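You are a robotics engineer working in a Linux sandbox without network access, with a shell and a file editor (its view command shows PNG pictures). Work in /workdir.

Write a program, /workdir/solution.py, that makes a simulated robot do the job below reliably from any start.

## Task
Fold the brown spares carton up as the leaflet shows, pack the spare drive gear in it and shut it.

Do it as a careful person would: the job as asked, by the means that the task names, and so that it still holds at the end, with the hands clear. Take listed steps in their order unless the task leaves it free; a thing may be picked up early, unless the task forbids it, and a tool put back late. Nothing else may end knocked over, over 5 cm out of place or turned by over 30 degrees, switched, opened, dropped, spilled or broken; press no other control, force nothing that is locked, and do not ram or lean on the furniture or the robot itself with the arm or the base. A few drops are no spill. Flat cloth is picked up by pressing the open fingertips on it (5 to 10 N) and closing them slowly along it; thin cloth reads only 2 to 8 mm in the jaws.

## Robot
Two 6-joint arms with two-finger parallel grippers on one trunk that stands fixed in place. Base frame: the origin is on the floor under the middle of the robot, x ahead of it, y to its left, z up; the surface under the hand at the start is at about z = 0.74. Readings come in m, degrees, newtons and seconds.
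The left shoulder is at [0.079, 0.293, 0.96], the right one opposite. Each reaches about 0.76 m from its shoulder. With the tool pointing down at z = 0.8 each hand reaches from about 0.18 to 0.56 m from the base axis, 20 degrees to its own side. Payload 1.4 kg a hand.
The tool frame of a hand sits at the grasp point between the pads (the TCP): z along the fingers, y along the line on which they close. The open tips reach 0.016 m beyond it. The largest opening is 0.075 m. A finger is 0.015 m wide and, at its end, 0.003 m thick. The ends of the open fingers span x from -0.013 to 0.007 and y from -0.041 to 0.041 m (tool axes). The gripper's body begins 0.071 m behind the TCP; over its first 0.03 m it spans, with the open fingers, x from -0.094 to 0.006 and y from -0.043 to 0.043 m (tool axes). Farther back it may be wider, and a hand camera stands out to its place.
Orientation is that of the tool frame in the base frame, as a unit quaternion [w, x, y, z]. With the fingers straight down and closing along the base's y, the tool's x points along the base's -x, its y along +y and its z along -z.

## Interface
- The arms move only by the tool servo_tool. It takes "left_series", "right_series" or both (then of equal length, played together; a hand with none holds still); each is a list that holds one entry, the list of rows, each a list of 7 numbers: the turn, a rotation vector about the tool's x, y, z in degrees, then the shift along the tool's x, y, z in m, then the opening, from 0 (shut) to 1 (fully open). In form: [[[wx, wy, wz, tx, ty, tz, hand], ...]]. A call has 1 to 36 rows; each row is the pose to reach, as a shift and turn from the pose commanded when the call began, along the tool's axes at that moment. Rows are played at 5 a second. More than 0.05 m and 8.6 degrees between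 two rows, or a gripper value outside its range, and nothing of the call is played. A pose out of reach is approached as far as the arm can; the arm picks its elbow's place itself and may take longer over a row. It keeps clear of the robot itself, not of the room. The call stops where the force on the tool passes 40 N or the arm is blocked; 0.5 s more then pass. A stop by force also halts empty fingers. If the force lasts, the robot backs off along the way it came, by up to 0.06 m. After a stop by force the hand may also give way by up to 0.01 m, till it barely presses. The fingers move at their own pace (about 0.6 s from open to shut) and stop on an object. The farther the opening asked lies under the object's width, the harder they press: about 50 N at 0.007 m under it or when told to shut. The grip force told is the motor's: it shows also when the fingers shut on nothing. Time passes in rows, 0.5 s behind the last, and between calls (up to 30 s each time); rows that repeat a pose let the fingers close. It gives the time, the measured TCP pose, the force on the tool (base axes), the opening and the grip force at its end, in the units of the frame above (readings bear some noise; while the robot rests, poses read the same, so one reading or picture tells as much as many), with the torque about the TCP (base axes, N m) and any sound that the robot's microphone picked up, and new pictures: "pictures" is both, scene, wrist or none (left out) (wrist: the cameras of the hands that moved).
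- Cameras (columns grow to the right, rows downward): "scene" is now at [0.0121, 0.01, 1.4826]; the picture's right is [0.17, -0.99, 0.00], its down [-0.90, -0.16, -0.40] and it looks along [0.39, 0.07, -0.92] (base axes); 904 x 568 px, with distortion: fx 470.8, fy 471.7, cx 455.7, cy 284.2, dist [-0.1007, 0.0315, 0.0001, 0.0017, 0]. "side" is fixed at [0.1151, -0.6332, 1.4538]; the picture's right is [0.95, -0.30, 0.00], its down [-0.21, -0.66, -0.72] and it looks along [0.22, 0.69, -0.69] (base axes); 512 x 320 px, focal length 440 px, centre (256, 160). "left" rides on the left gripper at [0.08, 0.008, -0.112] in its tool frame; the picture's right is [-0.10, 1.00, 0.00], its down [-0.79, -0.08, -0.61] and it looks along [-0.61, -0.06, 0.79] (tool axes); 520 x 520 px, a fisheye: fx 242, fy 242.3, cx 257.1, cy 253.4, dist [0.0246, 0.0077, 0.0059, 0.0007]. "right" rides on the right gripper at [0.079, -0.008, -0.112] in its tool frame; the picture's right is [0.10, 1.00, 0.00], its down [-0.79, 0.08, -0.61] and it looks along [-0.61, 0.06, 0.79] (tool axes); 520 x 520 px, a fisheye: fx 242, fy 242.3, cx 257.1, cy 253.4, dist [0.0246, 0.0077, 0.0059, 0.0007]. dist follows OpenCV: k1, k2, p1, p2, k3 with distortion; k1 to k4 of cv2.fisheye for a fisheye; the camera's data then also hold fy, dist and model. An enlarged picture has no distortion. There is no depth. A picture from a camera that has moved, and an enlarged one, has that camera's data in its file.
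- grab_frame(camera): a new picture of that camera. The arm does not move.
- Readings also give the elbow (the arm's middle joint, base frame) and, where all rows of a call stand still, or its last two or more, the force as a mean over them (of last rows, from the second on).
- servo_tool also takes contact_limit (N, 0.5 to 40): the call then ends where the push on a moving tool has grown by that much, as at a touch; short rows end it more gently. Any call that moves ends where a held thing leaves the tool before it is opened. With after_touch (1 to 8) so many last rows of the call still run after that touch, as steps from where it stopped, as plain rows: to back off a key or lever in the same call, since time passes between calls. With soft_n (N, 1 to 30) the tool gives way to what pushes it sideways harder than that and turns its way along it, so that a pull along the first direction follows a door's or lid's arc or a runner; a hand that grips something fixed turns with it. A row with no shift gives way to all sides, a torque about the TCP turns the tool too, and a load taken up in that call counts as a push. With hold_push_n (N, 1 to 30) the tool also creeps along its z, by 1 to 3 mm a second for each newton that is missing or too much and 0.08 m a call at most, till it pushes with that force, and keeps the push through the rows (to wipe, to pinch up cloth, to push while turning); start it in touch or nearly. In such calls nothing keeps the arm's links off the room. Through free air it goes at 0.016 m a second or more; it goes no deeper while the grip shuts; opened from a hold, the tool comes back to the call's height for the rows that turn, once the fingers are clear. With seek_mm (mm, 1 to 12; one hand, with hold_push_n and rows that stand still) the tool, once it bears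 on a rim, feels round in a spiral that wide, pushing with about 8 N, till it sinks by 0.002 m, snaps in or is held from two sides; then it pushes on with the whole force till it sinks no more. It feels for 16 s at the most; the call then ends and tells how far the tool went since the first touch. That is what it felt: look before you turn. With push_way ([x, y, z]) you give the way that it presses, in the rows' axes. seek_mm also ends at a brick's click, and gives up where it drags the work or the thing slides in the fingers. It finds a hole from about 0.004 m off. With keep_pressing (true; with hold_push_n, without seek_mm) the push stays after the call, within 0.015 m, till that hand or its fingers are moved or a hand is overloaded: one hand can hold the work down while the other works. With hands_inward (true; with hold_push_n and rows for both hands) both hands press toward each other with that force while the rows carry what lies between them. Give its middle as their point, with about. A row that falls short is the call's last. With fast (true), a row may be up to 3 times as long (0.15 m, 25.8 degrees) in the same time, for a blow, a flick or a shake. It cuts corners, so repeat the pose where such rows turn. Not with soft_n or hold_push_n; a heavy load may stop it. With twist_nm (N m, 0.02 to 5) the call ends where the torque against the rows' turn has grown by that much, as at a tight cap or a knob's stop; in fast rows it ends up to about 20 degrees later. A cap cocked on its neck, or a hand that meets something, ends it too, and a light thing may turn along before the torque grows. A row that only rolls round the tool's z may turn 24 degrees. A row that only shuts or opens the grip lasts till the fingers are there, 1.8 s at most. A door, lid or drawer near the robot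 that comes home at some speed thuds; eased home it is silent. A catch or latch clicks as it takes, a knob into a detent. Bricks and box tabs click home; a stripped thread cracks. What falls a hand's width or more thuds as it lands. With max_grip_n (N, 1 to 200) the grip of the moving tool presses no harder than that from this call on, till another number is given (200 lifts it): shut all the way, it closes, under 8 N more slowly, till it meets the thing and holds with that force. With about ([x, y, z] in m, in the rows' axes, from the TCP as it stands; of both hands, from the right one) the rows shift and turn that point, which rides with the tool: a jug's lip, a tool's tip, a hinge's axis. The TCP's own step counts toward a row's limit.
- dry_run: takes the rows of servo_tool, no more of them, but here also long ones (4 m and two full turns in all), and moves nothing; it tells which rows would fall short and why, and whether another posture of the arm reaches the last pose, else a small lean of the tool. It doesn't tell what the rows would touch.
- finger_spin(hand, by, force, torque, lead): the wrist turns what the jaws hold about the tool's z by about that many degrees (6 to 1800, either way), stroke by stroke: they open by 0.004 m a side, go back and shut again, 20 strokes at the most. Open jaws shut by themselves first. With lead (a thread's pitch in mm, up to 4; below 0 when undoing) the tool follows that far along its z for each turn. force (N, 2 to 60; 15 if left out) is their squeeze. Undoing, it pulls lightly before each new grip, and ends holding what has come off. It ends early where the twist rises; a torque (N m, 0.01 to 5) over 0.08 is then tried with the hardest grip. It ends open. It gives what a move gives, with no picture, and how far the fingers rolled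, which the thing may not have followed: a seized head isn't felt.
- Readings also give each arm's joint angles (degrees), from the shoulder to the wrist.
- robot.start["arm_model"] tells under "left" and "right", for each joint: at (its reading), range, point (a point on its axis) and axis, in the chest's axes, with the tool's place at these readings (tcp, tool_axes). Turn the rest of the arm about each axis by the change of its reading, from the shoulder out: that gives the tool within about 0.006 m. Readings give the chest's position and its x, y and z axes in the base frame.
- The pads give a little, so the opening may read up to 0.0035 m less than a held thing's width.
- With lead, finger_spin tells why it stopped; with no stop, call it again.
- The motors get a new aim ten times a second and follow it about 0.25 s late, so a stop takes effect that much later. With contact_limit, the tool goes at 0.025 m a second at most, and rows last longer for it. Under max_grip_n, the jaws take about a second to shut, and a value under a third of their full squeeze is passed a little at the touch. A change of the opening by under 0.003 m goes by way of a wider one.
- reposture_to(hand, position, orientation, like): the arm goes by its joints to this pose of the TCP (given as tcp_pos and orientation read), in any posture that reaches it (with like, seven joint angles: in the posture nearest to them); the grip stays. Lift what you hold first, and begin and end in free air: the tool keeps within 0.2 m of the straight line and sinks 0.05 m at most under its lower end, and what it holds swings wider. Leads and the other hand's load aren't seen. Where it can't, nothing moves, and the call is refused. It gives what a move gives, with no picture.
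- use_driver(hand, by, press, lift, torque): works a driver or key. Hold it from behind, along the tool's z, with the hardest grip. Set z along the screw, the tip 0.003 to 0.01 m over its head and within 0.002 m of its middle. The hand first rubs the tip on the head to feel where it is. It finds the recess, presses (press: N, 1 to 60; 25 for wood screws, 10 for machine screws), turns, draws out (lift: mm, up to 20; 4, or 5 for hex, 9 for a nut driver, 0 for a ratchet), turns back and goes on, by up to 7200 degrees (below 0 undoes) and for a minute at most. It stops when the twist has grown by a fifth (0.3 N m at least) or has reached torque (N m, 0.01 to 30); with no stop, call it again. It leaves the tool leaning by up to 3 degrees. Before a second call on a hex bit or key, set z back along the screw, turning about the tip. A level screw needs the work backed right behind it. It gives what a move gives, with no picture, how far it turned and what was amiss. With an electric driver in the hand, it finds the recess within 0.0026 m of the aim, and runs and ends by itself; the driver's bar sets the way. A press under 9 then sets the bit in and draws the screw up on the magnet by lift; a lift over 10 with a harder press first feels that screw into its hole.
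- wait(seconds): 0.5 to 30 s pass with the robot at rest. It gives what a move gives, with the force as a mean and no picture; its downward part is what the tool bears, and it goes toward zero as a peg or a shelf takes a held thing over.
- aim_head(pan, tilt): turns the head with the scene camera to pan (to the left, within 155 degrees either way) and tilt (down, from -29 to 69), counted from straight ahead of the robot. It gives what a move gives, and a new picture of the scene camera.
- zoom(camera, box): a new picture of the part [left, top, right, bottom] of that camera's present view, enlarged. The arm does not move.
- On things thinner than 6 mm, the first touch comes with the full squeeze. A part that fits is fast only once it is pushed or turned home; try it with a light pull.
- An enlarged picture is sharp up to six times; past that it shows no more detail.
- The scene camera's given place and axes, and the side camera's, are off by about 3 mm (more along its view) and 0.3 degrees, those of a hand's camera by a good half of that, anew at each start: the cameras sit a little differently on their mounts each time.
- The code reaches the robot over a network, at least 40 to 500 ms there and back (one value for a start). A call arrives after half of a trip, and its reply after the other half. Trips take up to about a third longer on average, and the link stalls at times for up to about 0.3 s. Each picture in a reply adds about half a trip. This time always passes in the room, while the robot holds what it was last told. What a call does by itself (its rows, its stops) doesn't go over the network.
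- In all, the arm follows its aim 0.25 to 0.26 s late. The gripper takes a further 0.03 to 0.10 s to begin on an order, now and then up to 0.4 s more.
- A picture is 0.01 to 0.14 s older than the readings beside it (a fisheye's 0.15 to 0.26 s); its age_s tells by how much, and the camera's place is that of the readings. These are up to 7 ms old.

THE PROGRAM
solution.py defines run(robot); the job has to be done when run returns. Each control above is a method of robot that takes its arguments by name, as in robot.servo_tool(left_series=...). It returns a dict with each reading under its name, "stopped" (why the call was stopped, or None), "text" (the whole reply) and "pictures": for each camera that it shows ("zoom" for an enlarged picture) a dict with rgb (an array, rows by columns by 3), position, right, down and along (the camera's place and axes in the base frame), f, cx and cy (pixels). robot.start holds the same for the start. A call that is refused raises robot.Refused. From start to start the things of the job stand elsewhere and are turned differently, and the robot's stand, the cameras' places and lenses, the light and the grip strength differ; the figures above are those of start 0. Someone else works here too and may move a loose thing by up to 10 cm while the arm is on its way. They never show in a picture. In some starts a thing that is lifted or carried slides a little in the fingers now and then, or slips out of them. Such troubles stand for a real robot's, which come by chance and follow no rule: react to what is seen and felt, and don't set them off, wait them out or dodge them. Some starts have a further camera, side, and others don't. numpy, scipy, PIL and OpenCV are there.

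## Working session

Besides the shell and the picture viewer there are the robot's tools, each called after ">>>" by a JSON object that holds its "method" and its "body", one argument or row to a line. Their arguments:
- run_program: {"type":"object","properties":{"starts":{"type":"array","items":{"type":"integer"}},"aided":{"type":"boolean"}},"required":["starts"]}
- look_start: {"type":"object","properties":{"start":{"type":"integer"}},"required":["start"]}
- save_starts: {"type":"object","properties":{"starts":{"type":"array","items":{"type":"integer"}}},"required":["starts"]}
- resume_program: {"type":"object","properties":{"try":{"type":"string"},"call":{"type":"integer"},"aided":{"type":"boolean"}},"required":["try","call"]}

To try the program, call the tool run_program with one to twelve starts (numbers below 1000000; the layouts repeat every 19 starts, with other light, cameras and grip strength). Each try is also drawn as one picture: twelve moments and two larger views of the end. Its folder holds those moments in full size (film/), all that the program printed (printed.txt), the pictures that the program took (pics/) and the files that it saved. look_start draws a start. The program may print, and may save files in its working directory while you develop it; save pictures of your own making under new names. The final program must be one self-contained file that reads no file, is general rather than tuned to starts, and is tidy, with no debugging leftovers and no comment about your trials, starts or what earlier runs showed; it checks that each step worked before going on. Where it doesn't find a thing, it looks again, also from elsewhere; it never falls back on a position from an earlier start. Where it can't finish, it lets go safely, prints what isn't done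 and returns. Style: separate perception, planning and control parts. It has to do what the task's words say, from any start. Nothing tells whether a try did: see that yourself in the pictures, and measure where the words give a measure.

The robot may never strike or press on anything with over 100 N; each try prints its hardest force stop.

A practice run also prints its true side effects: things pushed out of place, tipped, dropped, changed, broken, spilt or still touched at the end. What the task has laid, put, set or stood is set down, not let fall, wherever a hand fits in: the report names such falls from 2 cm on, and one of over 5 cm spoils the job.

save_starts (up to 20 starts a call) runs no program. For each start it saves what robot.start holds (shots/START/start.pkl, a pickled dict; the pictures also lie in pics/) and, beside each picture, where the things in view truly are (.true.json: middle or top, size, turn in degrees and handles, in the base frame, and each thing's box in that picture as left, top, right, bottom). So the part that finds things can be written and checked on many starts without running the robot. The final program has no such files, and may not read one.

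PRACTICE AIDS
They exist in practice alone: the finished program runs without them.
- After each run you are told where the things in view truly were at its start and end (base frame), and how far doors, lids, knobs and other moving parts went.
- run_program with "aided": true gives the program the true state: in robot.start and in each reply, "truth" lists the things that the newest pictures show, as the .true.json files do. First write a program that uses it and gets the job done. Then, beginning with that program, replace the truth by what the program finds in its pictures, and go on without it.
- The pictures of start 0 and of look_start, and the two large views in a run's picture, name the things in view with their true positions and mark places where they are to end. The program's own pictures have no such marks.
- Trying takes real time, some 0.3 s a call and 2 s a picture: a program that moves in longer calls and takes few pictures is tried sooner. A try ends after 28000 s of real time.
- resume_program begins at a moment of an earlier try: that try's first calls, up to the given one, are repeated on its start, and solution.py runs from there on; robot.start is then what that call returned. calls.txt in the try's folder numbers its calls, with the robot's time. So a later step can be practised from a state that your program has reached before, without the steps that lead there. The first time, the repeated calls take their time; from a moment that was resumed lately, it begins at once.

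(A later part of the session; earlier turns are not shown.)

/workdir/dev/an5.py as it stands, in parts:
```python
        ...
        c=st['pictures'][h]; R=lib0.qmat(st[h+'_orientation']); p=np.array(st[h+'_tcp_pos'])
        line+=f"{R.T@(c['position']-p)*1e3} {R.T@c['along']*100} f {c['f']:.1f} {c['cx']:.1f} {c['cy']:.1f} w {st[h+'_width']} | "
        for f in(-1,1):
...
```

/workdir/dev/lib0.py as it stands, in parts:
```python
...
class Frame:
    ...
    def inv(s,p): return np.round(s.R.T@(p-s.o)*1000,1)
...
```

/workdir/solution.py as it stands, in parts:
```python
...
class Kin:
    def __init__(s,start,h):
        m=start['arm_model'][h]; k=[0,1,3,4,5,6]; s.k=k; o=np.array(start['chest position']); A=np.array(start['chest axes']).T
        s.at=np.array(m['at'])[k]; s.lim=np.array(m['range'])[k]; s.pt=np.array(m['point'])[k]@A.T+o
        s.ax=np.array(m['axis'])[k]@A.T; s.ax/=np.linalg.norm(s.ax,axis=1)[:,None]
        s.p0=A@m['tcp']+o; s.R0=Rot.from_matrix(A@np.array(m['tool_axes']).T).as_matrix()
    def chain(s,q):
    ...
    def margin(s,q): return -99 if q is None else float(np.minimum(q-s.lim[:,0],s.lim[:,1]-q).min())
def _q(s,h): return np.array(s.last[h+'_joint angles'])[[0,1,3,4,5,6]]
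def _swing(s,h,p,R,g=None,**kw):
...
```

View /workdir/pics/ov.png

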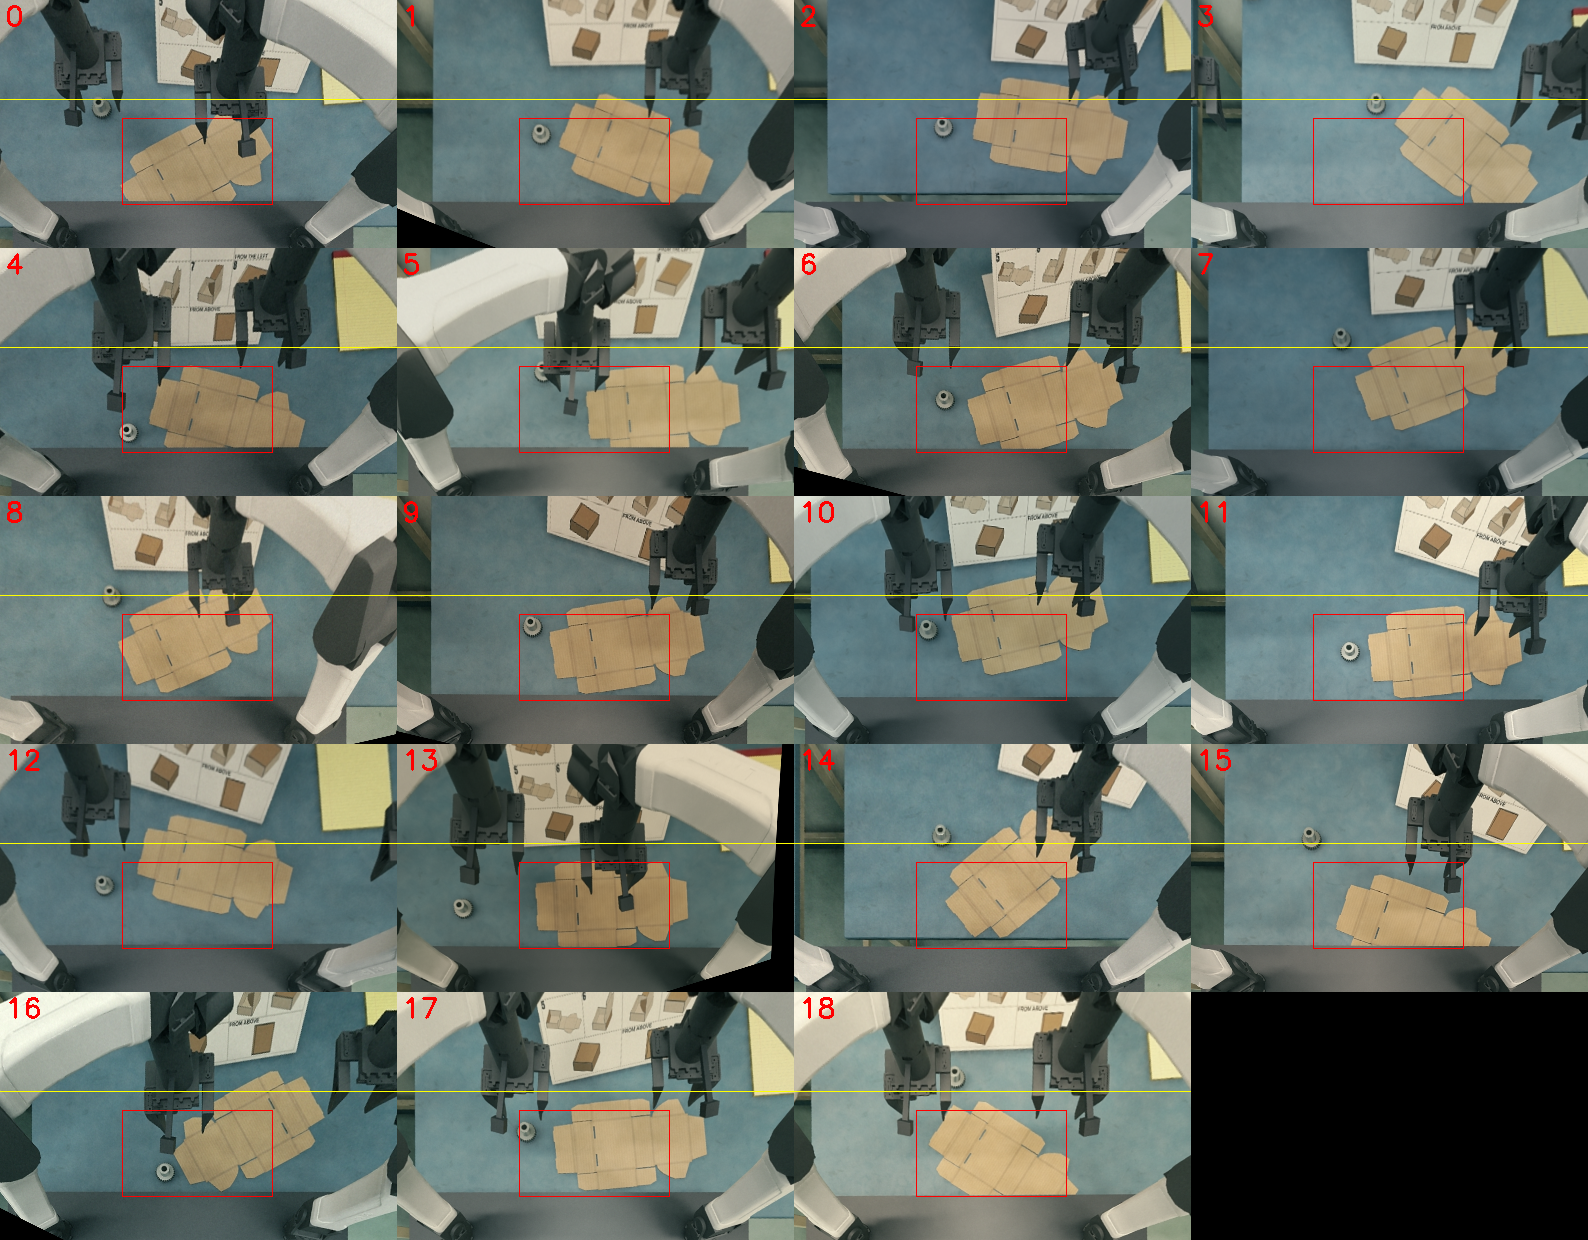

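```bash
mkdir -p /workdir/src /workdir/state; cd /workdir; cat > src/a_geometry.py <<'EOF'
"""Fold a mailer carton up from its flat blank, pack a gear in it and shut it.

Lengths are in mm, angles in degrees, forces in N; poses are 4 x 4 matrices.
The carton's own axes: origin under the middle of its floor, y towards the lid,
x across, z up.  The parts: geometry, perception, control, planning, the job.
"""
from collections import namedtuple

import cv2
import numpy as np
from scipy.optimize import least_squares
from scipy.spatial.transform import Rotation

# ================================================================== geometry

X, Y, Z = np.eye(3)
TABLE = 740.0
CARD = 3.0
OPEN = 75.0


class Trouble(Exception):
    """A step of the job could not be done."""


def unit(vector):
    return vector / np.linalg.norm(vector, axis=-1, keepdims=True)


def cos_sin(angle):
    return np.cos(np.radians(angle)), np.sin(np.radians(angle))


def wrapped(angle):
    return (angle + 180) % 360 - 180


def rotation(vector):
    return cv2.Rodrigues(np.radians(np.asarray(vector, float)))[0]


def rotation_vector(matrix):
    return Rotation.from_matrix(matrix).as_rotvec(degrees=True)


def pose_of(axes=np.eye(3), place=(0, 0, 0)):
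    pose = np.eye(4)
    pose[:3, :3], pose[:3, 3] = axes, place
    return pose


def turn_about(point, vector, shift=0.0):
    axes = rotation(vector)
    return pose_of(axes, point - axes @ point + shift)


def carried(pose, points):
    return np.asarray(points, float) @ pose[:3, :3].T + pose[:3, 3]


def difference(pose, base):
    """The shift and turn, in base axes, that lead from base to pose."""
    return np.r_[pose[:3, 3] - base[:3, 3], rotation_vector(pose[:3, :3] @ base[:3, :3].T)]


def nudged(pose, step):
    return pose_of(rotation(step[3:]) @ pose[:3, :3], pose[:3, 3] + step[:3])


Panel = namedtuple('Panel', 'parent way crease outline')


def design_panels():
    """The blank: each panel's parent, the way it extends from it, its crease and outline."""
    def both_halves(half):
        return half + [(-x, y) for x, y in reversed(half)]

    panels = {
        'floor': (None, Y, 0, both_halves([(76.5, -61.5), (76.5, 61.5)])),
        'front wall': ('floor', -Y, 61.5, both_halves([(77.5, -116.6), (77.5, -61.5)])),
        'wall top': ('front wall', -Y, 116.6, both_halves([(73.5, -123.4), (73.5, -116.6)])),
        'inner wall': ('wall top', -Y, 123.4, both_halves([(70.5, -175.5), (73.5, -123.4)])),
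        'back wall': ('floor', Y, 61.5, both_halves([(76.5, 61.5), (76.5, 116.6)])),
        'lid': ('back wall', Y, 116.6, both_halves([(72.3, 116.6), (72.3, 229.6)])),
        'flap': ('lid', Y, 229.6, both_halves([(67.5, 229.6), (56.5, 275.3)])),
    }
    side = [(76.5, -58.2), (131.5, -58.2), (131.5, 58.2), (76.5, 58.2)]
    ear = [(79, 58.2), (130, 58.2), (130, 97.5), (120, 117.3), (79, 117.3)]
    wing = [(72, 122.5), (81, 124), (91, 130), (100, 140.5), (109, 154.5), (119, 173),
            (119, 203.5), (72, 222)]
    for s in (1, -1):
        panels['side', s] = ('floor', s * X, 76.5, np.multiply(side, (s, 1)))
        panels['front ear', s] = (('side', s), -Y, 58.2, np.multiply(ear, (s, -1)))
        panels['back ear', s] = (('side', s), Y, 58.2, np.multiply(ear, (s, 1)))
        panels['wing', s] = ('lid', s * X, 72.0, np.multiply(wing, (s, 1)))
    for name, (parent, way, crease, outline) in panels.items():
        outline = np.array(outline, float)
        if cv2.contourArea(outline.astype('f'), oriented=True) < 0:
            outline = outline[::-1]
        panels[name] = Panel(parent, way, crease, outline)
    return panels


PANELS = design_panels()


def lineage(name):
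    return [] if name == 'floor' else lineage(PANELS[name].parent) + [name]


def sides_of(outline):
    """Start, direction, length and outward normal of each side of an outline."""
    run = np.roll(outline, -1, 0) - outline
    way = unit(run)
    return outline, way, np.linalg.norm(run, axis=1), way[:, ::-1] * (1, -1)


def within(outline, points, margin=0.0):
    start, _, _, normal = sides_of(outline)
    return (points[..., :2] @ normal.T - (start * normal).sum(1)).max(-1) < margin


def cut_edge(name, spacing=4.0):
    """Points along the cut edges of a panel, with their outward normals."""
    points, normals = [], []
    for start, way, length, normal in zip(*sides_of(PANELS[name].outline)):
        count = max(1, round((length - 2) / spacing))
        points += [start + way * (1 + (length - 2) * (i + .5) / count) for i in range(count)]
        normals += [normal] * count
    points, normals = np.array(points), np.array(normals)
    keep = np.ones(len(points), bool)
    for other, panel in PANELS.items():
        if panel.parent == name or other == PANELS[name].parent:
            keep &= ~within(panel.outline, points, 1.5)
    if name == 'inner wall':
        tab = (normals[:, 1] < -.9) & (np.abs(np.abs(points[:, 0]) - 41.5) < 16.5)
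        points[tab, 1] -= 2.8
    return np.c_[points, 0 * keep][keep], np.c_[normals, 0 * keep][keep]


CUT_EDGES = {name: cut_edge(name) for name in PANELS}


class Carton:
    """Where the carton lies (x, y, yaw) and how far each crease is folded."""

    def __init__(self, place, folds=None):
        self.place = np.array(place, float)
        self.folds = dict(folds or dict.fromkeys(PANELS, 0.0))

    def copy(self):
        return Carton(self.place, self.folds)

    @property
    def pose(self):
        return pose_of(rotation(Z * self.place[2]), (*self.place[:2], TABLE))

    def panel_poses(self, base=None):
        """For each panel, the pose that takes its points from the flat blank to where they are."""
        poses = {None: self.pose if base is None else base}
        for name, panel in PANELS.items():
            point, axis = self.crease(name)
            poses[name] = poses[panel.parent] @ turn_about(point, axis * self.folds[name])
        del poses[None]
        return poses

    @staticmethod
    def crease(name):
        panel = PANELS[name]
        return panel.way * panel.crease + Z * CARD / 2, np.cross(panel.way, Z)


EOF
cat > src/b_perception.py <<'EOF'
# ================================================================ perception

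def sampled(image, pixels):
    pixels = np.asarray(pixels, 'f')
    return cv2.remap(image, pixels[..., 0], pixels[..., 1], cv2.INTER_LINEAR)


def camera_pose(picture):
    axes = np.array([picture['right'], picture['down'], picture['along']]).T
    return pose_of(Rotation.from_matrix(axes).as_matrix(), np.multiply(picture['position'], 1e3))


class View:
    """A picture with its lens, the camera's pose and the point that pose is corrected about."""

    def __init__(self, picture, pose, pivot, doubt):
        self.pose, self.pivot, self.doubt = pose, pivot, np.repeat(doubt, 3).astype(float)
        self.focal = np.array([picture['f'], picture.get('fy', picture['f'])])
        self.middle = np.array([picture['cx'], picture['cy']])
        self.lens = picture.get('dist')
        rgb = picture['rgb'].astype('f') + 4
        self.red = np.ascontiguousarray(rgb[..., 0])
        soft = cv2.GaussianBlur(rgb, (0, 0), .6)
        self.light = np.ascontiguousarray(soft[..., 0])
        self.warmth = np.log(soft[..., 0] / soft[..., 2])
        warm = (self.warmth > .25) & (self.light > 70)
        card_warmth = np.median(self.warmth[warm]) if warm.sum() > 500 else .45
        self.card_light = np.median(self.light[warm]) if warm.sum() > 500 else 170.0
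        self.warmth += .45 - card_warmth
        self.card = ((self.warmth > .2) & (self.light > .25 * self.card_light)).astype('f')
        self.table = ((self.warmth < -.04) & (self.light > .32 * self.card_light)).astype('f')

    def project(self, points):
        local = (points - self.pose[:3, 3]) @ self.pose[:3, :3]
        across, ahead, k = local[..., :2], local[..., 2:], self.lens
        if k is not None and len(k) == 4:
            radius = np.linalg.norm(across, axis=-1, keepdims=True) + 1e-9
            angle = np.arctan2(radius, ahead)
            flat = across / radius * angle * np.polyval([*k[::-1], 1], angle ** 2)
        else:
            flat = across / np.maximum(ahead, 1)
            if k is not None:
                square = np.minimum((flat ** 2).sum(-1, keepdims=True), 3)
                skew = np.array([k[3], k[2]])
                flat = flat * (np.polyval([k[4], k[1], k[0], 1], square)
                               + 2 * (flat @ skew)[..., None]) + square * skew
        return flat * self.focal + self.middle

    def correct(self, step):
        self.pose = turn_about(self.pivot, step[3:], step[:3]) @ self.pose
        self.pivot = self.pivot + step[:3]


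def first_hits(poses, eye, targets, skip):
    """How far along the way from the eye to each target (1 is there) card is first met."""
    nearest = np.full(len(targets), np.inf)
    for name, pose in poses.items():
        back = np.linalg.inv(pose)
        start, end = carried(back, eye), carried(back, targets)
        for face in (0, CARD):
            share = (face - start[2]) / (end[:, 2] - start[2] + 1e-9)
            hit = within(PANELS[name].outline, start + (end - start) * share[:, None])
            nearest = np.where(hit & (share > 0) & ~skip[name], np.minimum(nearest, share), nearest)
    return nearest


Edges = namedtuple('Edges', 'owner points pixels normals slope band on_card')


def visible_edges(carton, view, names=tuple(PANELS)):
    """The carton's cut edges that this view should show, and how each appears in it."""
    poses, eye = carton.panel_poses(), view.pose[:3, 3]
    owner, points, outward, depth = [], [], [], []
    for name in names:
        pose, (edge, normals) = poses[name], CUT_EDGES[name]
        facing = unit(eye - carried(pose, edge)) @ pose[:3, 2]
        front = facing[:, None] > 0
        keep = np.abs(facing) > .12
        owner += [list(PANELS).index(name)] * keep.sum()
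        points.append(carried(pose, edge + front * Z * CARD)[keep])
        outward.append(normals[keep] @ pose[:3, :3].T)
        depth.append((np.where(front, -CARD, CARD) * pose[:3, 2])[keep])
    owner = np.array(owner, int)
    points, outward, depth = (np.concatenate(part) for part in (points, outward, depth))
    pixels = view.project(points)
    along = view.project(points + np.cross(outward, depth) / CARD) - pixels
    normals = unit(along[:, ::-1] * (1, -1) + 1e-9)
    slope = np.stack([((view.project(points + axis) - pixels) * normals).sum(1)
                      for axis in (X, Y, Z)], 1)
    sign = np.sign((slope * outward).sum(1))[:, None]
    normals, slope = normals * sign, slope * sign
    band = np.maximum((slope * depth).sum(1), 0)
    own = {name: owner == i for i, name in enumerate(PANELS)}
    beside = points + depth * (band[:, None] > 0) + 4 * slope / (slope ** 2).sum(1)[:, None]
    distance = np.linalg.norm(points - eye, axis=1)
    behind = (first_hits(poses, eye, beside, own) - 1) * distance
    keep = (first_hits(poses, eye, points - outward, own) > 1 - 1 / distance) & (behind > 8)
    keep &= np.isinf(behind) | (band > 1)
    keep &= ((pixels > 8) & (pixels < np.array(view.red.shape[::-1]) - 8)).all(1)
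    return Edges(*(part[keep] for part in
                   (owner, points, pixels, normals, slope, band, np.isfinite(behind))))


def edge_strength(view, edges, offsets):
    """How much each edge, moved outward by these pixels, looks like card ending there."""
    def at(image, extra):
        moved = (offsets + np.reshape(extra, (-1, 1)))[..., None]
        return sampled(image, edges.pixels[:, None] + edges.normals[:, None] * moved)

    inside = (at(view.card, -1.5) + at(view.card, -3)) / 2
    beyond = np.where(edges.on_card[:, None], at(view.card, edges.band + 3),
                      (at(view.table, edges.band + 2.5) + at(view.table, edges.band + 4)) / 2)
    drop = (at(view.red, -1) - at(view.red, 1)) / (at(view.light, -2.5) + 20)
    return np.where(np.minimum(inside, beyond) > .7, drop, 0)


def edge_offsets(view, edges, reach):
    """How many pixels outward each edge truly lies, and whether it was found."""
    offsets = np.arange(-reach, reach + .1, .5)
    strength = edge_strength(view, edges, offsets)
    best = (strength * np.exp(-.35 * (offsets / reach) ** 2)).argmax(1)
    row, inner = np.arange(len(best)), np.clip(best, 1, len(offsets) - 2)
    before, peak, after = (strength[row, inner + i] for i in (-1, 0, 1))
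    fine = np.clip((before - after) / np.minimum(before - 2 * peak + after, -1e-6), -1, 1) / 4
    return offsets[inner] + fine * (before * after > 0), (peak > .08) & (best == inner)


Fit = namedtuple('Fit', 'found expected information')


def fit_carton(carton, views, place_doubt, fold_doubts=None, reach=12):
    """Move the carton, the named creases and the cameras, within their doubts, onto the edges seen."""
    fold_doubts = fold_doubts or {}
    first_view = 3 + len(fold_doubts)
    doubt = np.r_[place_doubt, list(fold_doubts.values()), np.ravel([v.doubt for v in views])] + 1e-4
    moved = np.zeros(len(doubt))
    moves_with = {name: np.array([name in lineage(other) for other in PANELS]) for name in fold_doubts}
    for reach in [reach] + [r for r in (30, 20, 12, 8, 5) if r <= reach] + [3, 3]:
        poses, rows, errors, seen = carton.panel_poses(), [], [], []
        for i, view in enumerate(views):
            edges = visible_edges(carton, view)
            if len(edges.owner) == 0:
                continue
            offsets, found = edge_offsets(view, edges, reach)

            def by_turn(point):
                return np.radians(np.cross(edges.points - point, edges.slope))

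            block = np.zeros((len(offsets), len(doubt)))
            block[:, :2], block[:, 2] = edges.slope[:, :2], by_turn(carton.pose[:3, 3])[:, 2]
            for j, name in enumerate(fold_doubts):
                point, axis = carton.crease(name)
                block[:, 3 + j] = (by_turn(carried(poses[name], point)) @ (poses[name][:3, :3] @ axis)
                                   * moves_with[name][edges.owner])
            block[:, first_view + 6 * i:][:, :6] = -np.c_[edges.slope, by_turn(view.pivot)]
            rows.append(block[found])
            errors.append(offsets[found])
            seen.append(np.c_[edges.owner, found])
        if not rows:
            return Fit(dict.fromkeys(PANELS, 0), dict.fromkeys(PANELS, 0), np.diag(0 * doubt))
        rows, errors, seen = np.concatenate(rows), np.concatenate(errors), np.concatenate(seen)
        step = np.zeros(len(doubt))
        for scale in [reach] + [reach / 4] * 5:
            weight = 1 / (1 + ((errors - rows @ step) / scale) ** 2) / max(1, reach / 5) ** 2
            information = (rows.T * weight) @ rows
            step = np.linalg.solve(information + np.diag(doubt ** -2),
                                   (rows.T * weight) @ errors - moved / doubt ** 2)
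        moved += step
        carton.place += step[:3]
        for j, name in enumerate(fold_doubts):
            carton.folds[name] += step[3 + j]
        for i, view in enumerate(views):
            view.correct(step[first_view + 6 * i:][:6])
    matched = seen[seen[:, 1] > 0, 0][np.abs(errors - rows @ step) < 1.5]
    return Fit({name: int((matched == i).sum()) for i, name in enumerate(PANELS)},
               {name: int((seen[:, 0] == i).sum()) for i, name in enumerate(PANELS)}, information)


def table_grid(step, height=0.0, x=(100, 760), y=(-660, 560)):
    xs, ys = np.meshgrid(np.arange(*x, step), np.arange(*y, step))
    return np.stack([xs, ys, 0 * xs + TABLE + height], -1)


def search_blank(view, step=4.0):
    """The place at which the flat blank best covers the card seen, and the share it covers."""
    grid = table_grid(step, CARD)
    pixels = view.project(grid)
    half = int(310 / step)
    card, table = (np.pad(sampled(mask, pixels), half) for mask in (view.card, view.table))
    best = (-np.inf, None, 0)
    for yaw in range(0, 360, 3):
        shape = np.zeros((2 * half + 1,) * 2, 'f')
        for panel in PANELS.values():
            corners = panel.outline @ rotation(Z * yaw)[:2, :2].T / step + half
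            cv2.fillConvexPoly(shape, np.round(corners).astype(int), 1)
        rim = cv2.dilate(shape, np.ones((9, 9))) - shape
        score = cv2.matchTemplate(card - table, shape - rim, cv2.TM_CCORR)
        row, column = np.unravel_index(score.argmax(), score.shape)
        if score[row, column] > best[0]:
            covered = (card[row:, column:][:len(shape), :len(shape)] * shape).sum() / shape.sum()
            best = (score[row, column], (*grid[row, column, :2], yaw), covered)
    return best[1:]


FINGERTIP = np.array([6.5, 1.5, 15.5])


def fingertip_pixels(view, tool, width):
    """Where the two fingertips show in a hand camera's picture; None before a dark ground."""
    fine = np.arange(-10, 10, .25)
    found = []
    for side in (-1, 1):
        guess = view.project(carried(tool, (FINGERTIP + Y * width / 2) * (1, side, 1)))
        patch = sampled(view.red, guess + np.stack(np.meshgrid(fine, fine), -1))
        finger, ground = np.percentile(patch[-8:], 15), np.percentile(patch[:16], (5, 95))
        if ground[0] < 1.4 * finger or ground[1] > 1.3 * ground[0]:
            return None
        dark = patch < (finger + ground.mean()) / 2
        top = np.argmax(dark.sum(1) >= 6)
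        if not 16 < top < 64:
            return None
        found.append(guess + (fine[np.nonzero(dark[top:top + 8])[1]].mean(), fine[top]))
    return np.array(found)


EOF
cat > dev/t1.py <<'EOF'
import pickle,json,glob,time
exec(open('src/a_geometry.py').read()+open('src/b_perception.py').read())
np.set_printoptions(precision=2,suppress=True,linewidth=200)
def tool(r,h):
    w,*v=r[h+'_orientation']; return pose_of(Rotation.from_quat([*v,w]).as_matrix(),np.array(r[h+'_tcp_pos'])*1e3)
D={'left':[],'right':[]}
for s in range(19):
    st=pickle.load(open(f'shots/{s}/start.pkl','rb')); c=st['pictures']['scene']; P=camera_pose(c); v=View(c,P,P[:3,3],(.01,.001)); t0=time.time()
    place,cov=search_blank(v); t1=time.time(); C=Carton(place); f=fit_carton(C,[v],(20,20,5),reach=8)
    t=[t for t in json.load(open(glob.glob(f'shots/{s}/pics/*scene*.true.json')[0]))['things'] if t['name']=='brown spares carton'][0]
    e=C.place-[t['centre'][0]*1e3,t['centre'][1]*1e3,t['yaw']]; e[2]=wrapped(e[2]); line=''
    for h in D:
        c=st['pictures'][h]; P=camera_pose(c); v=View(c,P,P[:3,3],(1,1)); T=tool(st,h); px=fingertip_pixels(v,T,75)
        if px is not None:
            d=px-v.project(carried(T,[(FINGERTIP+Y*37.5)*(1,k,1) for k in(-1,1)])); D[h].append(d.ravel()); line+=f' {h} {d.ravel()}'
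    print(s,e,round(cov,2),sum(f.found.values()),sum(f.expected.values()),f'{t1-t0:.1f} {time.time()-t1:.1f}',line)
for h in D: print(h,len(D[h]),np.mean(D[h],0),np.std(D[h],0))
EOF
python dev/t1.py
```

```text
0 [ 1.55 -2.    0.31] 0.76 167 339 0.2 0.1  right [-3.1   0.   -2.59 -1.  ]
1 [-2.19 -2.05 -0.57] 0.97 319 338 0.2 0.1 
2 [ 1.82  2.96 -0.01] 0.96 322 338 0.2 0.1  right [3.23 0.75 3.9  0.5 ]
3 [-3.27  2.25  0.15] 0.94 288 339 0.2 0.1  right [-3.84  4.   -2.15  4.5 ]
4 [4.5  2.16 0.47] 0.83 216 337 0.3 0.1  left [-1.73  2.5  -2.45  2.5 ] right [0.28 1.   1.12 1.75]
5 [ 8.17 -3.15  0.5 ] 0.94 199 335 0.3 0.1  right [-1.09  1.25 -1.98  1.5 ]
6 [3.06 6.14 0.2 ] 0.95 275 337 0.3 0.1  left [-0.57 -2.25  0.53 -3.  ]
7 [1.79 0.34 0.23] 0.94 285 334 0.2 0.1  right [-4.85  0.5  -1.75  0.5 ]
8 [ 2.6   9.82 -0.58] 0.88 286 340 0.2 0.1  right [-2.97  1.75 -2.88  1.5 ]
9 [ 7.26 -0.96 -0.04] 0.97 318 340 0.3 0.1  right [ 1.29 -0.25  2.98  0.  ]
10 [2.61 0.44 0.25] 0.9 230 335 0.2 0.1  left [-1.32  2.   -0.62  1.75] right [-2.32 -1.    0.63 -1.  ]
11 [-5.47 -0.38 -0.08] 0.95 315 339 0.2 0.1  right [-0.84  4.5  -1.25  3.75]
12 [3.43 1.66 0.68] 0.96 332 338 0.2 0.1  left [-4.44  1.5  -1.28  0.75]
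13 [-3.88 -2.77 -0.38] 0.86 254 340 0.2 0.1  right [-3.4   3.25 -3.6   2.5 ]
14 [-2.38  2.5   0.36] 0.89 254 333 0.2 0.1  right [-0.59  0.   -0.68  0.5 ]
15 [-1.48  2.78 -0.01] 0.68 200 342 0.3 0.1  right [-1.9  -0.75 -0.18 -0.5 ]
16 [2.52 6.65 0.37] 0.95 311 337 0.3 0.1  left [-0.24  3.    2.79  3.25] right [-3.93  5.25 -4.94  5.25]
17 [ 4.01 -0.91  0.35] 0.98 327 339 0.2 0.1  right [ 0.59 -1.5  -0.82 -2.  ]
18 [-0.28 -1.11  0.66] 0.84 144 338 0.2 0.1  left [-0.44  1.75  2.17  1.5 ] right [ 1.06 -0.5  -0.01 -0.5 ]
left 6 [-1.46  1.42  0.19  1.12] [1.43 1.71 1.85 2.  ]
right 16 [-1.4   1.14 -0.89  1.08] [2.2  2.   2.23 2.01]
```

```bash
cd /workdir; python - <<'EOF'
s=open('src/b_perception.py').read()
s=s.replace("self.middle = np.array([picture['cx'], picture['cy']])","self.middle = np.array([picture['cx'], picture['cy']]) - .5")
s=s.replace("FINGERTIP = np.array([6.5, 1.5, 15.5])","FINGERTIP = np.array([5.4, 1.7, 15.5])")
open('src/b_perception.py','w').write(s)
EOF
cat > src/c_control.py <<'EOF'
# =================================================================== control

JOINTS = [0, 1, 3, 4, 5, 6]
STIFFNESS = np.array([100, 100, 80, 35, 14, 10]) * 1e3      # N mm a radian
USUAL_POSTURE = np.array([0, 15, 115, 50, 90, 0.0])
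NO_FORCE = np.zeros(3)

# Where a hand is to be, how wide it is open, what force it is to put on what it
# touches, and the fewest rows in which it gets there.
Aim = namedtuple('Aim', 'pose width force rows', defaults=(NO_FORCE, 1))


def tool_reading(reading, name):
    w, *vector = reading[name + '_orientation']
    return pose_of(Rotation.from_quat([*vector, w]).as_matrix(),
                   np.multiply(reading[name + '_tcp_pos'], 1e3))


class Arm:
    """One arm: its kinematics, and how its true pose differs from the one that is read.

    The errors are an offset and a gain for each joint, and a shift of the base.
    """

    DOUBT = np.array([1, 1.5, 1.5, 3, 3, 4] + [.015] * 5 + [.003] + [1.5] * 3)
    SCATTER = np.array([.7] * 3 + [.2] * 3)

    def __init__(self, name, start):
        model = start['arm_model'][name]
        chest = pose_of(np.transpose(start['chest axes']), np.multiply(start['chest position'], 1e3))
        self.name, self.side = name, 1 if name == 'left' else -1
        self.zero, self.limits = np.array(model['at'])[JOINTS], np.array(model['range'])[JOINTS]
        self.points = carried(chest, np.array(model['point'])[JOINTS] * 1e3)
        self.axes = unit(np.array(model['axis'])[JOINTS] @ chest[:3, :3].T)
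        axes = Rotation.from_matrix(np.transpose(model['tool_axes'])).as_matrix()
        self.tool = chest @ pose_of(axes, np.multiply(model['tcp'], 1e3))
        self.errors = np.zeros(len(self.DOUBT))
        self.mount = np.linalg.inv(tool_reading(start, name)) @ camera_pose(start['pictures'][name])
        self.tips_seen = []
        self.accept(start)

    def chain(self, joints):
        """The tool's pose and its Jacobian (mm and radians for each radian)."""
        pose, points, axes = np.eye(4), [], []
        for point, axis, angle in zip(self.points, self.axes, joints - self.zero):
            points.append(carried(pose, point))
            axes.append(pose[:3, :3] @ axis)
            pose = pose @ turn_about(point, axis * angle)
        pose = pose @ self.tool
        return pose, np.c_[np.cross(axes, pose[:3, 3] - points), axes].T

    def solve(self, pose, joints=None):
        """The joint angles for a pose, near the given ones; None if it is out of reach."""
        if joints is None:
            way = pose[:3, 3] - self.points[0]
            joints = USUAL_POSTURE - np.eye(6)[0] * np.degrees(np.arctan2(way[1], way[0]))
            joints[5] = rotation_vector(self.chain(joints)[0][:3, :3].T @ pose[:3, :3]) @ (
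                self.tool[:3, :3].T @ self.axes[5])
        weight = np.array([1, 1, 1, 200, 200, 200])
        for _ in range(40):
            reached, jacobian = self.chain(joints)
            miss = difference(pose, reached)
            miss = np.r_[miss[:3], np.radians(miss[3:])] * weight
            if np.linalg.norm(miss) < .02:
                return np.r_[joints[:5], wrapped(joints[5])]
            jacobian = jacobian * weight[:, None]
            step = np.degrees(np.linalg.solve(jacobian.T @ jacobian + 10 * np.eye(6), jacobian.T @ miss))
            joints = joints + step * min(1, 20 / np.abs(step).max())
        return None

    def margin(self, joints):
        if joints is None:
            return -np.inf
        return np.minimum(joints - self.limits[:, 0], self.limits[:, 1] - joints).min()

    def bias(self, joints, errors=None):
        errors = self.errors if errors is None else errors
        return errors[:6] + errors[6:12] * (joints - USUAL_POSTURE)

    def true_pose(self, joints, errors=None):
        errors = self.errors if errors is None else errors
        pose = self.chain(joints + self.bias(joints, errors))[0]
        return nudged(pose, np.r_[errors[12:], 0, 0, 0])

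    def joints_for(self, aim, near=None):
        """The joint angles to command so that the soft arm truly is at the aim, with its force."""
        joints = self.solve(nudged(aim.pose, np.r_[-self.errors[12:], 0, 0, 0]), near)
        if joints is None:
            return None
        give = np.degrees(self.chain(joints)[1][:3].T @ aim.force / STIFFNESS)
        return joints - self.bias(joints - self.bias(joints)) + give

    def reaches(self, aim, margin=3):
        return self.margin(self.joints_for(aim)) > margin

    def read(self, reading):
        rough = np.array(reading[self.name + '_joint angles'])[JOINTS]
        exact = self.solve(tool_reading(reading, self.name), rough)
        self.joints = rough if exact is None else exact
        self.width = reading[self.name + '_width'] * 1e3
        self.felt = np.array(reading[self.name + '_force'])

    def accept(self, reading):
        """Take the pose that is read as the one commanded."""
        self.read(reading)
        self.commanded = self.joints
        self.aim = Aim(self.pose, min(self.width, OPEN))

    @property
    def pose(self):
        return self.true_pose(self.joints)

    def line_to(self, aims, stride, twist):
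        """Rows (joints, width) along straight lines through the aims."""
        rows, last = [], self.aim._replace(pose=self.aim.pose)
        joints = self.commanded
        for aim in aims:
            step = difference(aim.pose, last.pose)
            count = int(np.ceil(max(np.linalg.norm(step[:3]) / stride,
                                    np.linalg.norm(step[3:]) / twist, aim.rows) - 1e-6))
            for share in np.arange(1, count + 1) / count:
                between = Aim(nudged(last.pose, step * share), aim.width,
                              last.force + (aim.force - last.force) * share)
                joints = self.joints_for(between, joints)
                if self.margin(joints) < 0:
                    raise Trouble(f'the {self.name} hand cannot reach where it is needed')
                rows.append((joints, aim.width))
            last = aim
        return rows

    def swing_to(self, aim):
        """Rows that take the joints straight to an aim."""
        goal = self.joints_for(aim)
        if self.margin(goal) < 0:
            raise Trouble(f'the {self.name} hand cannot reach where it is needed')
        return [(goal, aim.width)]

    def playable(self, rows):
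        """The rows as (joints, pose to command, width), split where a step is too long."""
        result, joints, pose = [], self.commanded, self.chain(self.commanded)[0]
        for goal, width in rows:
            count = 1
            while True:
                path = [joints + (goal - joints) * (i + 1) / count for i in range(count)]
                poses = [self.chain(between)[0] for between in path]
                steps = np.array([difference(b, a) for a, b in zip([pose] + poses, poses)])
                excess = max(np.linalg.norm(steps[:, :3], axis=1).max() / 48,
                             np.linalg.norm(steps[:, 3:], axis=1).max() / 8.3)
                if excess < 1:
                    break
                count = max(count + 1, int(count * excess))
            result += [(q, p, width) for q, p in zip(path, poses)]
            joints, pose = goal, poses[-1]
        return result


class Head:
    """The scene camera and the error of its given pose."""

    DOUBT = np.array([4.0] * 3 + [.35] * 3)
    SCATTER = np.array([.3] * 3 + [.02] * 3)
    mount = np.eye(4)

    def __init__(self):
        self.errors = np.zeros(6)

    def true_pose(self, given, errors=None):
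        return nudged(given, self.errors if errors is None else errors)


# What an observer read, where its camera truly was in the carton's axes, how sure
# that is, and which of the carton's resting places it belongs to.
Sighting = namedtuple('Sighting', 'observer reading camera weight epoch')


def calibrate(observers, sightings, places):
    """Find the observers' errors and the carton's places that explain the sightings best."""
    ends = np.cumsum([len(observer.DOUBT) for observer in observers])
    doubt = np.concatenate([observer.DOUBT for observer in observers] + [(20, 20, 5)] * len(places))
    base = np.r_[np.zeros(ends[-1]), np.ravel(places)]

    def misses(scaled):
        *errors, moved = np.split(base + scaled * doubt, ends)
        result = [scaled]
        for seen in sightings:
            camera = Carton(moved.reshape(-1, 3)[seen.epoch]).pose @ seen.camera
            believed = seen.observer.true_pose(seen.reading, errors[observers.index(seen.observer)])
            result.append(seen.weight @ difference(camera @ np.linalg.inv(seen.observer.mount), believed))
        return np.concatenate(result)

    start = np.r_[np.concatenate([o.errors / o.DOUBT for o in observers]), np.zeros(3 * len(places))]
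    best = least_squares(misses, start, loss='soft_l1', f_scale=2.5, max_nfev=7)
    *errors, moved = np.split(base + best.x * doubt, ends)
    for observer, found in zip(observers, errors):
        observer.errors = found
    return list(moved.reshape(-1, 3)), best.fun[len(doubt):].reshape(-1, 6)


class Rig:
    """The two arms and the cameras, moved and read in true coordinates."""

    def __init__(self, robot):
        self.robot, self.reading = robot, robot.start
        self.left, self.right = (Arm(name, robot.start) for name in ('left', 'right'))
        self.arms, self.head = (self.left, self.right), Head()
        self.scene = robot.start['pictures']['scene']

    def note(self, reading):
        self.reading = reading
        for arm in self.arms:
            arm.read(reading)

    def play(self, rows, aims, settle=0, **options):
        tracks = {arm: arm.playable(track) for arm, track in rows.items()}
        length = max(map(len, tracks.values())) + settle
        tracks = {arm: track + track[-1:] * (length - len(track)) for arm, track in tracks.items()}
        done = 0
        while done < length:
            series = {}
            for arm, track in tracks.items():
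                back, series[arm] = np.linalg.inv(arm.chain(arm.commanded)[0]), []
                for _, pose, width in track[done:done + 36]:
                    step = difference(back @ pose, np.eye(4))
                    if np.linalg.norm(step[3:]) > 160:
                        break
                    series[arm].append([*step[3:], *step[:3] / 1e3, np.clip(width / OPEN, 0, 1)])
            count = min(map(len, series.values()))
            done += count
            last_call = {key: value for key, value in options.items() if key != 'pictures' or done == length}
            self.note(self.robot.servo_tool(
                **{arm.name + '_series': [np.array(s[:count]).tolist()] for arm, s in series.items()},
                **last_call))
            if self.reading['stopped'] or 'short by' in self.reading['text']:
                for arm in tracks:
                    arm.accept(self.reading)
                raise Trouble('a move was cut short')
            for arm, track in tracks.items():
                arm.commanded = track[done - 1][0]
        for arm, aim in aims.items():
            arm.aim = aim

    def move(self, paths, stride=30, twist=7.5, **options):
        """Take each hand along straight lines through its aims."""
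        self.play({arm: arm.line_to(aims, stride, twist) for arm, aims in paths.items()},
                  {arm: aims[-1] for arm, aims in paths.items()}, **options)

    def swing(self, aims, **options):
        """Take each hand to its aim by its joints, through free air."""
        self.play({arm: arm.swing_to(aim) for arm, aim in aims.items()}, aims, **options)

    def hand_view(self, arm, doubt=(1.0, .25)):
        """The picture of a hand's camera that came with the last move."""
        picture = self.reading['pictures'][arm.name]
        return View(picture, arm.pose @ arm.mount, arm.pose[:3, 3], doubt)

    def scene_view(self, picture, doubt=(.5, .05)):
        given = camera_pose(picture)
        pose = self.head.true_pose(given)
        return View(picture, pose, pose[:3, 3], doubt)

    def look(self):
        self.scene = self.robot.grab_frame(camera='scene')['pictures']['scene']
        return self.scene_view(self.scene)

    def look_closely(self, point, span):
        """An enlarged picture of the scene camera, about span wide around a point."""
        view = self.scene_view(self.scene)
        size = np.array(view.red.shape[::-1])
        half = size / size[0] * span / 2 * view.focal[0] / np.linalg.norm(point - view.pose[:3, 3])
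        middle = np.clip(view.project(point), half, size - half)
        box = [int(v) for v in np.r_[middle - half, middle + half]]
        return self.scene_view(self.robot.zoom(camera='scene', box=box)['pictures']['zoom'])

    def check_mount(self, arm):
        """Correct the place of a hand's camera by where it sees its own fingertips."""
        view = View(self.reading['pictures'][arm.name], arm.mount, np.zeros(3), (0, 0))
        pixels = fingertip_pixels(view, np.eye(4), OPEN) if arm.width > OPEN - .5 else None
        if pixels is None:
            return
        tips = np.outer((1, 1), FINGERTIP + Y * OPEN / 2) * [(1, -1, 1), (1, 1, 1)]
        shift = least_squares(lambda s: (view.project(tips - s) - pixels).ravel(), np.zeros(3)).x
        arm.tips_seen.append(arm.mount[:3, 3] + shift)
        arm.mount = pose_of(arm.mount[:3, :3], np.median(arm.tips_seen, 0))


EOF
cat > src/d_planning.py <<'EOF'
# ================================================================== planning

TIP = 15.5


def attitude(camera, lean=(0, 0)):
    """A hand's axes: its camera towards this bearing, its wrist leaning so far to x and y."""
    up = unit(np.r_[np.tan(np.radians(lean)), 1])
    axis = np.cross(Z, up)
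    tilt = np.degrees(np.arccos(up[2])) / max(np.linalg.norm(axis), 1e-9)
    return rotation(axis * tilt) @ rotation(Z * camera) @ np.diag([1.0, -1, -1])


def looking(eye, target, bearing):
    """The pose of a camera at eye that looks at target, the picture's top towards bearing."""
    along = unit(target - eye)
    right = unit(np.cross(along, np.r_[cos_sin(bearing), 0]))
    return pose_of(np.c_[right, np.cross(along, right), along], eye)


class Site:
    """The carton's axes as the plans use them: x always towards the robot.

    With the lid on the robot's left these are mirrored, and the arms swap parts.
    """

    def __init__(self, carton):
        self.near = 1 if cos_sin(carton.place[2])[0] < 0 else -1
        self.pose = carton.pose @ np.diag([self.near, 1, 1, 1])

    def aim(self, tip, axes, width, finger=None, force=NO_FORCE, rows=1):
        """The aim that has a fingertip's lowest pad corner at tip.

        finger says to which side that finger lies; without it tip is between the two.
        """
        side = 0 if finger is None else np.sign(axes[:, 1] @ finger)
        corner = .5 - 5 * np.clip(axes[2, 0] / .1, -1, 1)
        place = tip - axes @ (corner, side * width / 2, TIP)
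        pose = self.pose @ pose_of(axes * (1, self.near, 1), place)
        return Aim(pose, width, self.pose[:3, :3] @ force, rows)

    def local(self, point):
        return carried(np.linalg.inv(self.pose), point)


def raised(aim, height, width=None):
    return Aim(nudged(aim.pose, np.r_[Z * height, 0, 0, 0]), aim.width if width is None else width)


def lowest_tip(pose, width):
    corners = [(x, y * (width / 2 + thick), TIP) for x in (-4.5, 5.5) for y in (1, -1) for thick in (0, 2)]
    corners = carried(pose, corners)
    return corners[corners[:, 2].argmin()]


def parking(arm):
    axes = attitude(180 + 45 * arm.side, (0, 0))
    return Aim(pose_of(axes, (270, 430 * arm.side, TABLE + 170)), OPEN)


EOF
cat > src/z_harness.py <<'EOF'
# ---- development harness (not part of the final program)
import pickle, glob, os, time, traceback
np.set_printoptions(precision=1, suppress=True, linewidth=200)
SHORT={'left front ear':'LFE','right front ear':'RFE','left back ear':'LBE','right back ear':'RBE','left side':'LS','right side':'RS','front wall':'FW','wall top':'WT','inner wall':'IW','back wall':'BW','lid':'LID','lid flap':'FL','left lid wing':'LW','right lid wing':'RW'}
KEY={'LFE':('front ear',-1),'RFE':('front ear',1),'LBE':('back ear',-1),'RBE':('back ear',1),'LS':('side',-1),'RS':('side',1),'FW':'front wall','WT':'wall top','IW':'inner wall','BW':'back wall','LID':'lid','FL':'flap','LW':('wing',-1),'RW':('wing',1)}
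class Spy:
    def __init__(s,robot,calls=0): s.r=robot; s.calls=calls; s.start=robot.start; s.Refused=robot.Refused; s.T={}; s.take(robot.start); s.record=[]
    def take(s,r):
        s.last=r
        for t in r.get('truth',[]) or []: s.T[t['name']]=t
    def __getattr__(s,k):
        def call(**kw):
            r=getattr(s.r,k)(**kw); s.calls+=1
            if k!='dry_run':
                s.take(r)
                extra=[l for l in r['text'].split('\n') if not l.startswith(('stops so','left_','right_','clock','chest','head pan','truth')) and 'joints allow' not in l and l.strip() and 'picture' not in l]
                if extra and k=='servo_tool' or r.get('stopped'): print('  NOTE',s.calls,r.get('stopped'),[e[:160] for e in extra])
            return r
        return call
    def folds(s): return {v:s.T['brown spares carton '+k]['now'] for k,v in SHORT.items() if 'brown spares carton '+k in s.T}
    def truth(s):
        c=s.T.get('brown spares carton')
        return (f"{np.array(c['centre'])*1e3} {c['yaw']} t{c['tilt']} " if c else '')+' '.join(f'{k}={v:.0f}' for k,v in s.folds().items() if abs(v)>.5)
SPY=None
def say(*a): print(f"[{SPY.calls} {SPY.last['clock']:.0f}s]",*a,'|',SPY.truth(),flush=True)
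def tipinfo(site,arm): return f"{arm.name} tip {site.local(lowest_tip(arm.pose,arm.width))} off {site.pose[:3,:3].T@(arm.pose[:3,3]-arm.aim.pose[:3,3])} F {site.pose[:3,:3].T@arm.felt} w {arm.width:.1f}"
class Pk(pickle.Pickler):
    def persistent_id(s,o): return 'robot' if isinstance(o,Spy) else None
    def reducer_override(s,o):
        if isinstance(o,type) and globals().get(o.__name__) is o and o.__module__==Arm.__module__: return eval,(f'__import__("builtins").DEVG["{o.__name__}"]',)
        return NotImplemented
class Up(pickle.Unpickler):
    def persistent_load(s,k): return SPY
import builtins; builtins.DEVG=globals()
def mark(r): return f"{r['clock']:.1f}_{r['left_tcp_pos'][0]:.3f}_{r['right_tcp_pos'][1]:.3f}"
def checkpoint(job,index,name):
    SPY.wait(seconds=.5); r=SPY.last
    with open(f'/workdir/state/{mark(r)}.pkl','wb') as f: Pk(f).dump((job,index,SPY.calls,SPY.T,np.r_[r['clock'],r['left_tcp_pos'],r['right_tcp_pos']]))
    say('CHECKPOINT after',name,'call',SPY.calls)
def run(robot):
    global SPY
    SPY=Spy(robot); first=0
    if robot.start['clock']>1:
        r=robot.start; key=np.r_[r['clock'],r['left_tcp_pos'],r['right_tcp_pos']]
        fs=sorted(glob.glob('/workdir/state/*.pkl'),key=lambda f:(round(np.abs((np.array(os.path.basename(f)[:-4].split('_'),float)-key[[0,1,5]])*[.002,1,1]).sum(),4),-os.path.getmtime(f)))
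        job,first,SPY.calls,T,k=Up(open(fs[0],'rb')).load(); SPY.T={**T,**SPY.T}; print('resumed',fs[0],(k-key)*1e3)
    else: job=Job(SPY)
    try:
        for i,name in list(enumerate(STAGES))[first:]:
            t=time.process_time(); (getattr(job,name)() if hasattr(job,name) else globals()[name](job)); print(f'  cpu {time.process_time()-t:.1f}'); checkpoint(job,i+1,name)
    except Exception: traceback.print_exc(file=__import__('sys').stdout); say('FAILED')
EOF
cat > build.sh <<'EOF'
#!/bin/sh
cd /workdir; cat src/a_geometry.py src/b_perception.py src/c_control.py src/d_planning.py src/e_job.py src/z_harness.py src/zz_exp.py > solution.py; python -c "exec(open('solution.py').read())"
EOF
chmod +x build.sh
```

```text
(no output)
```

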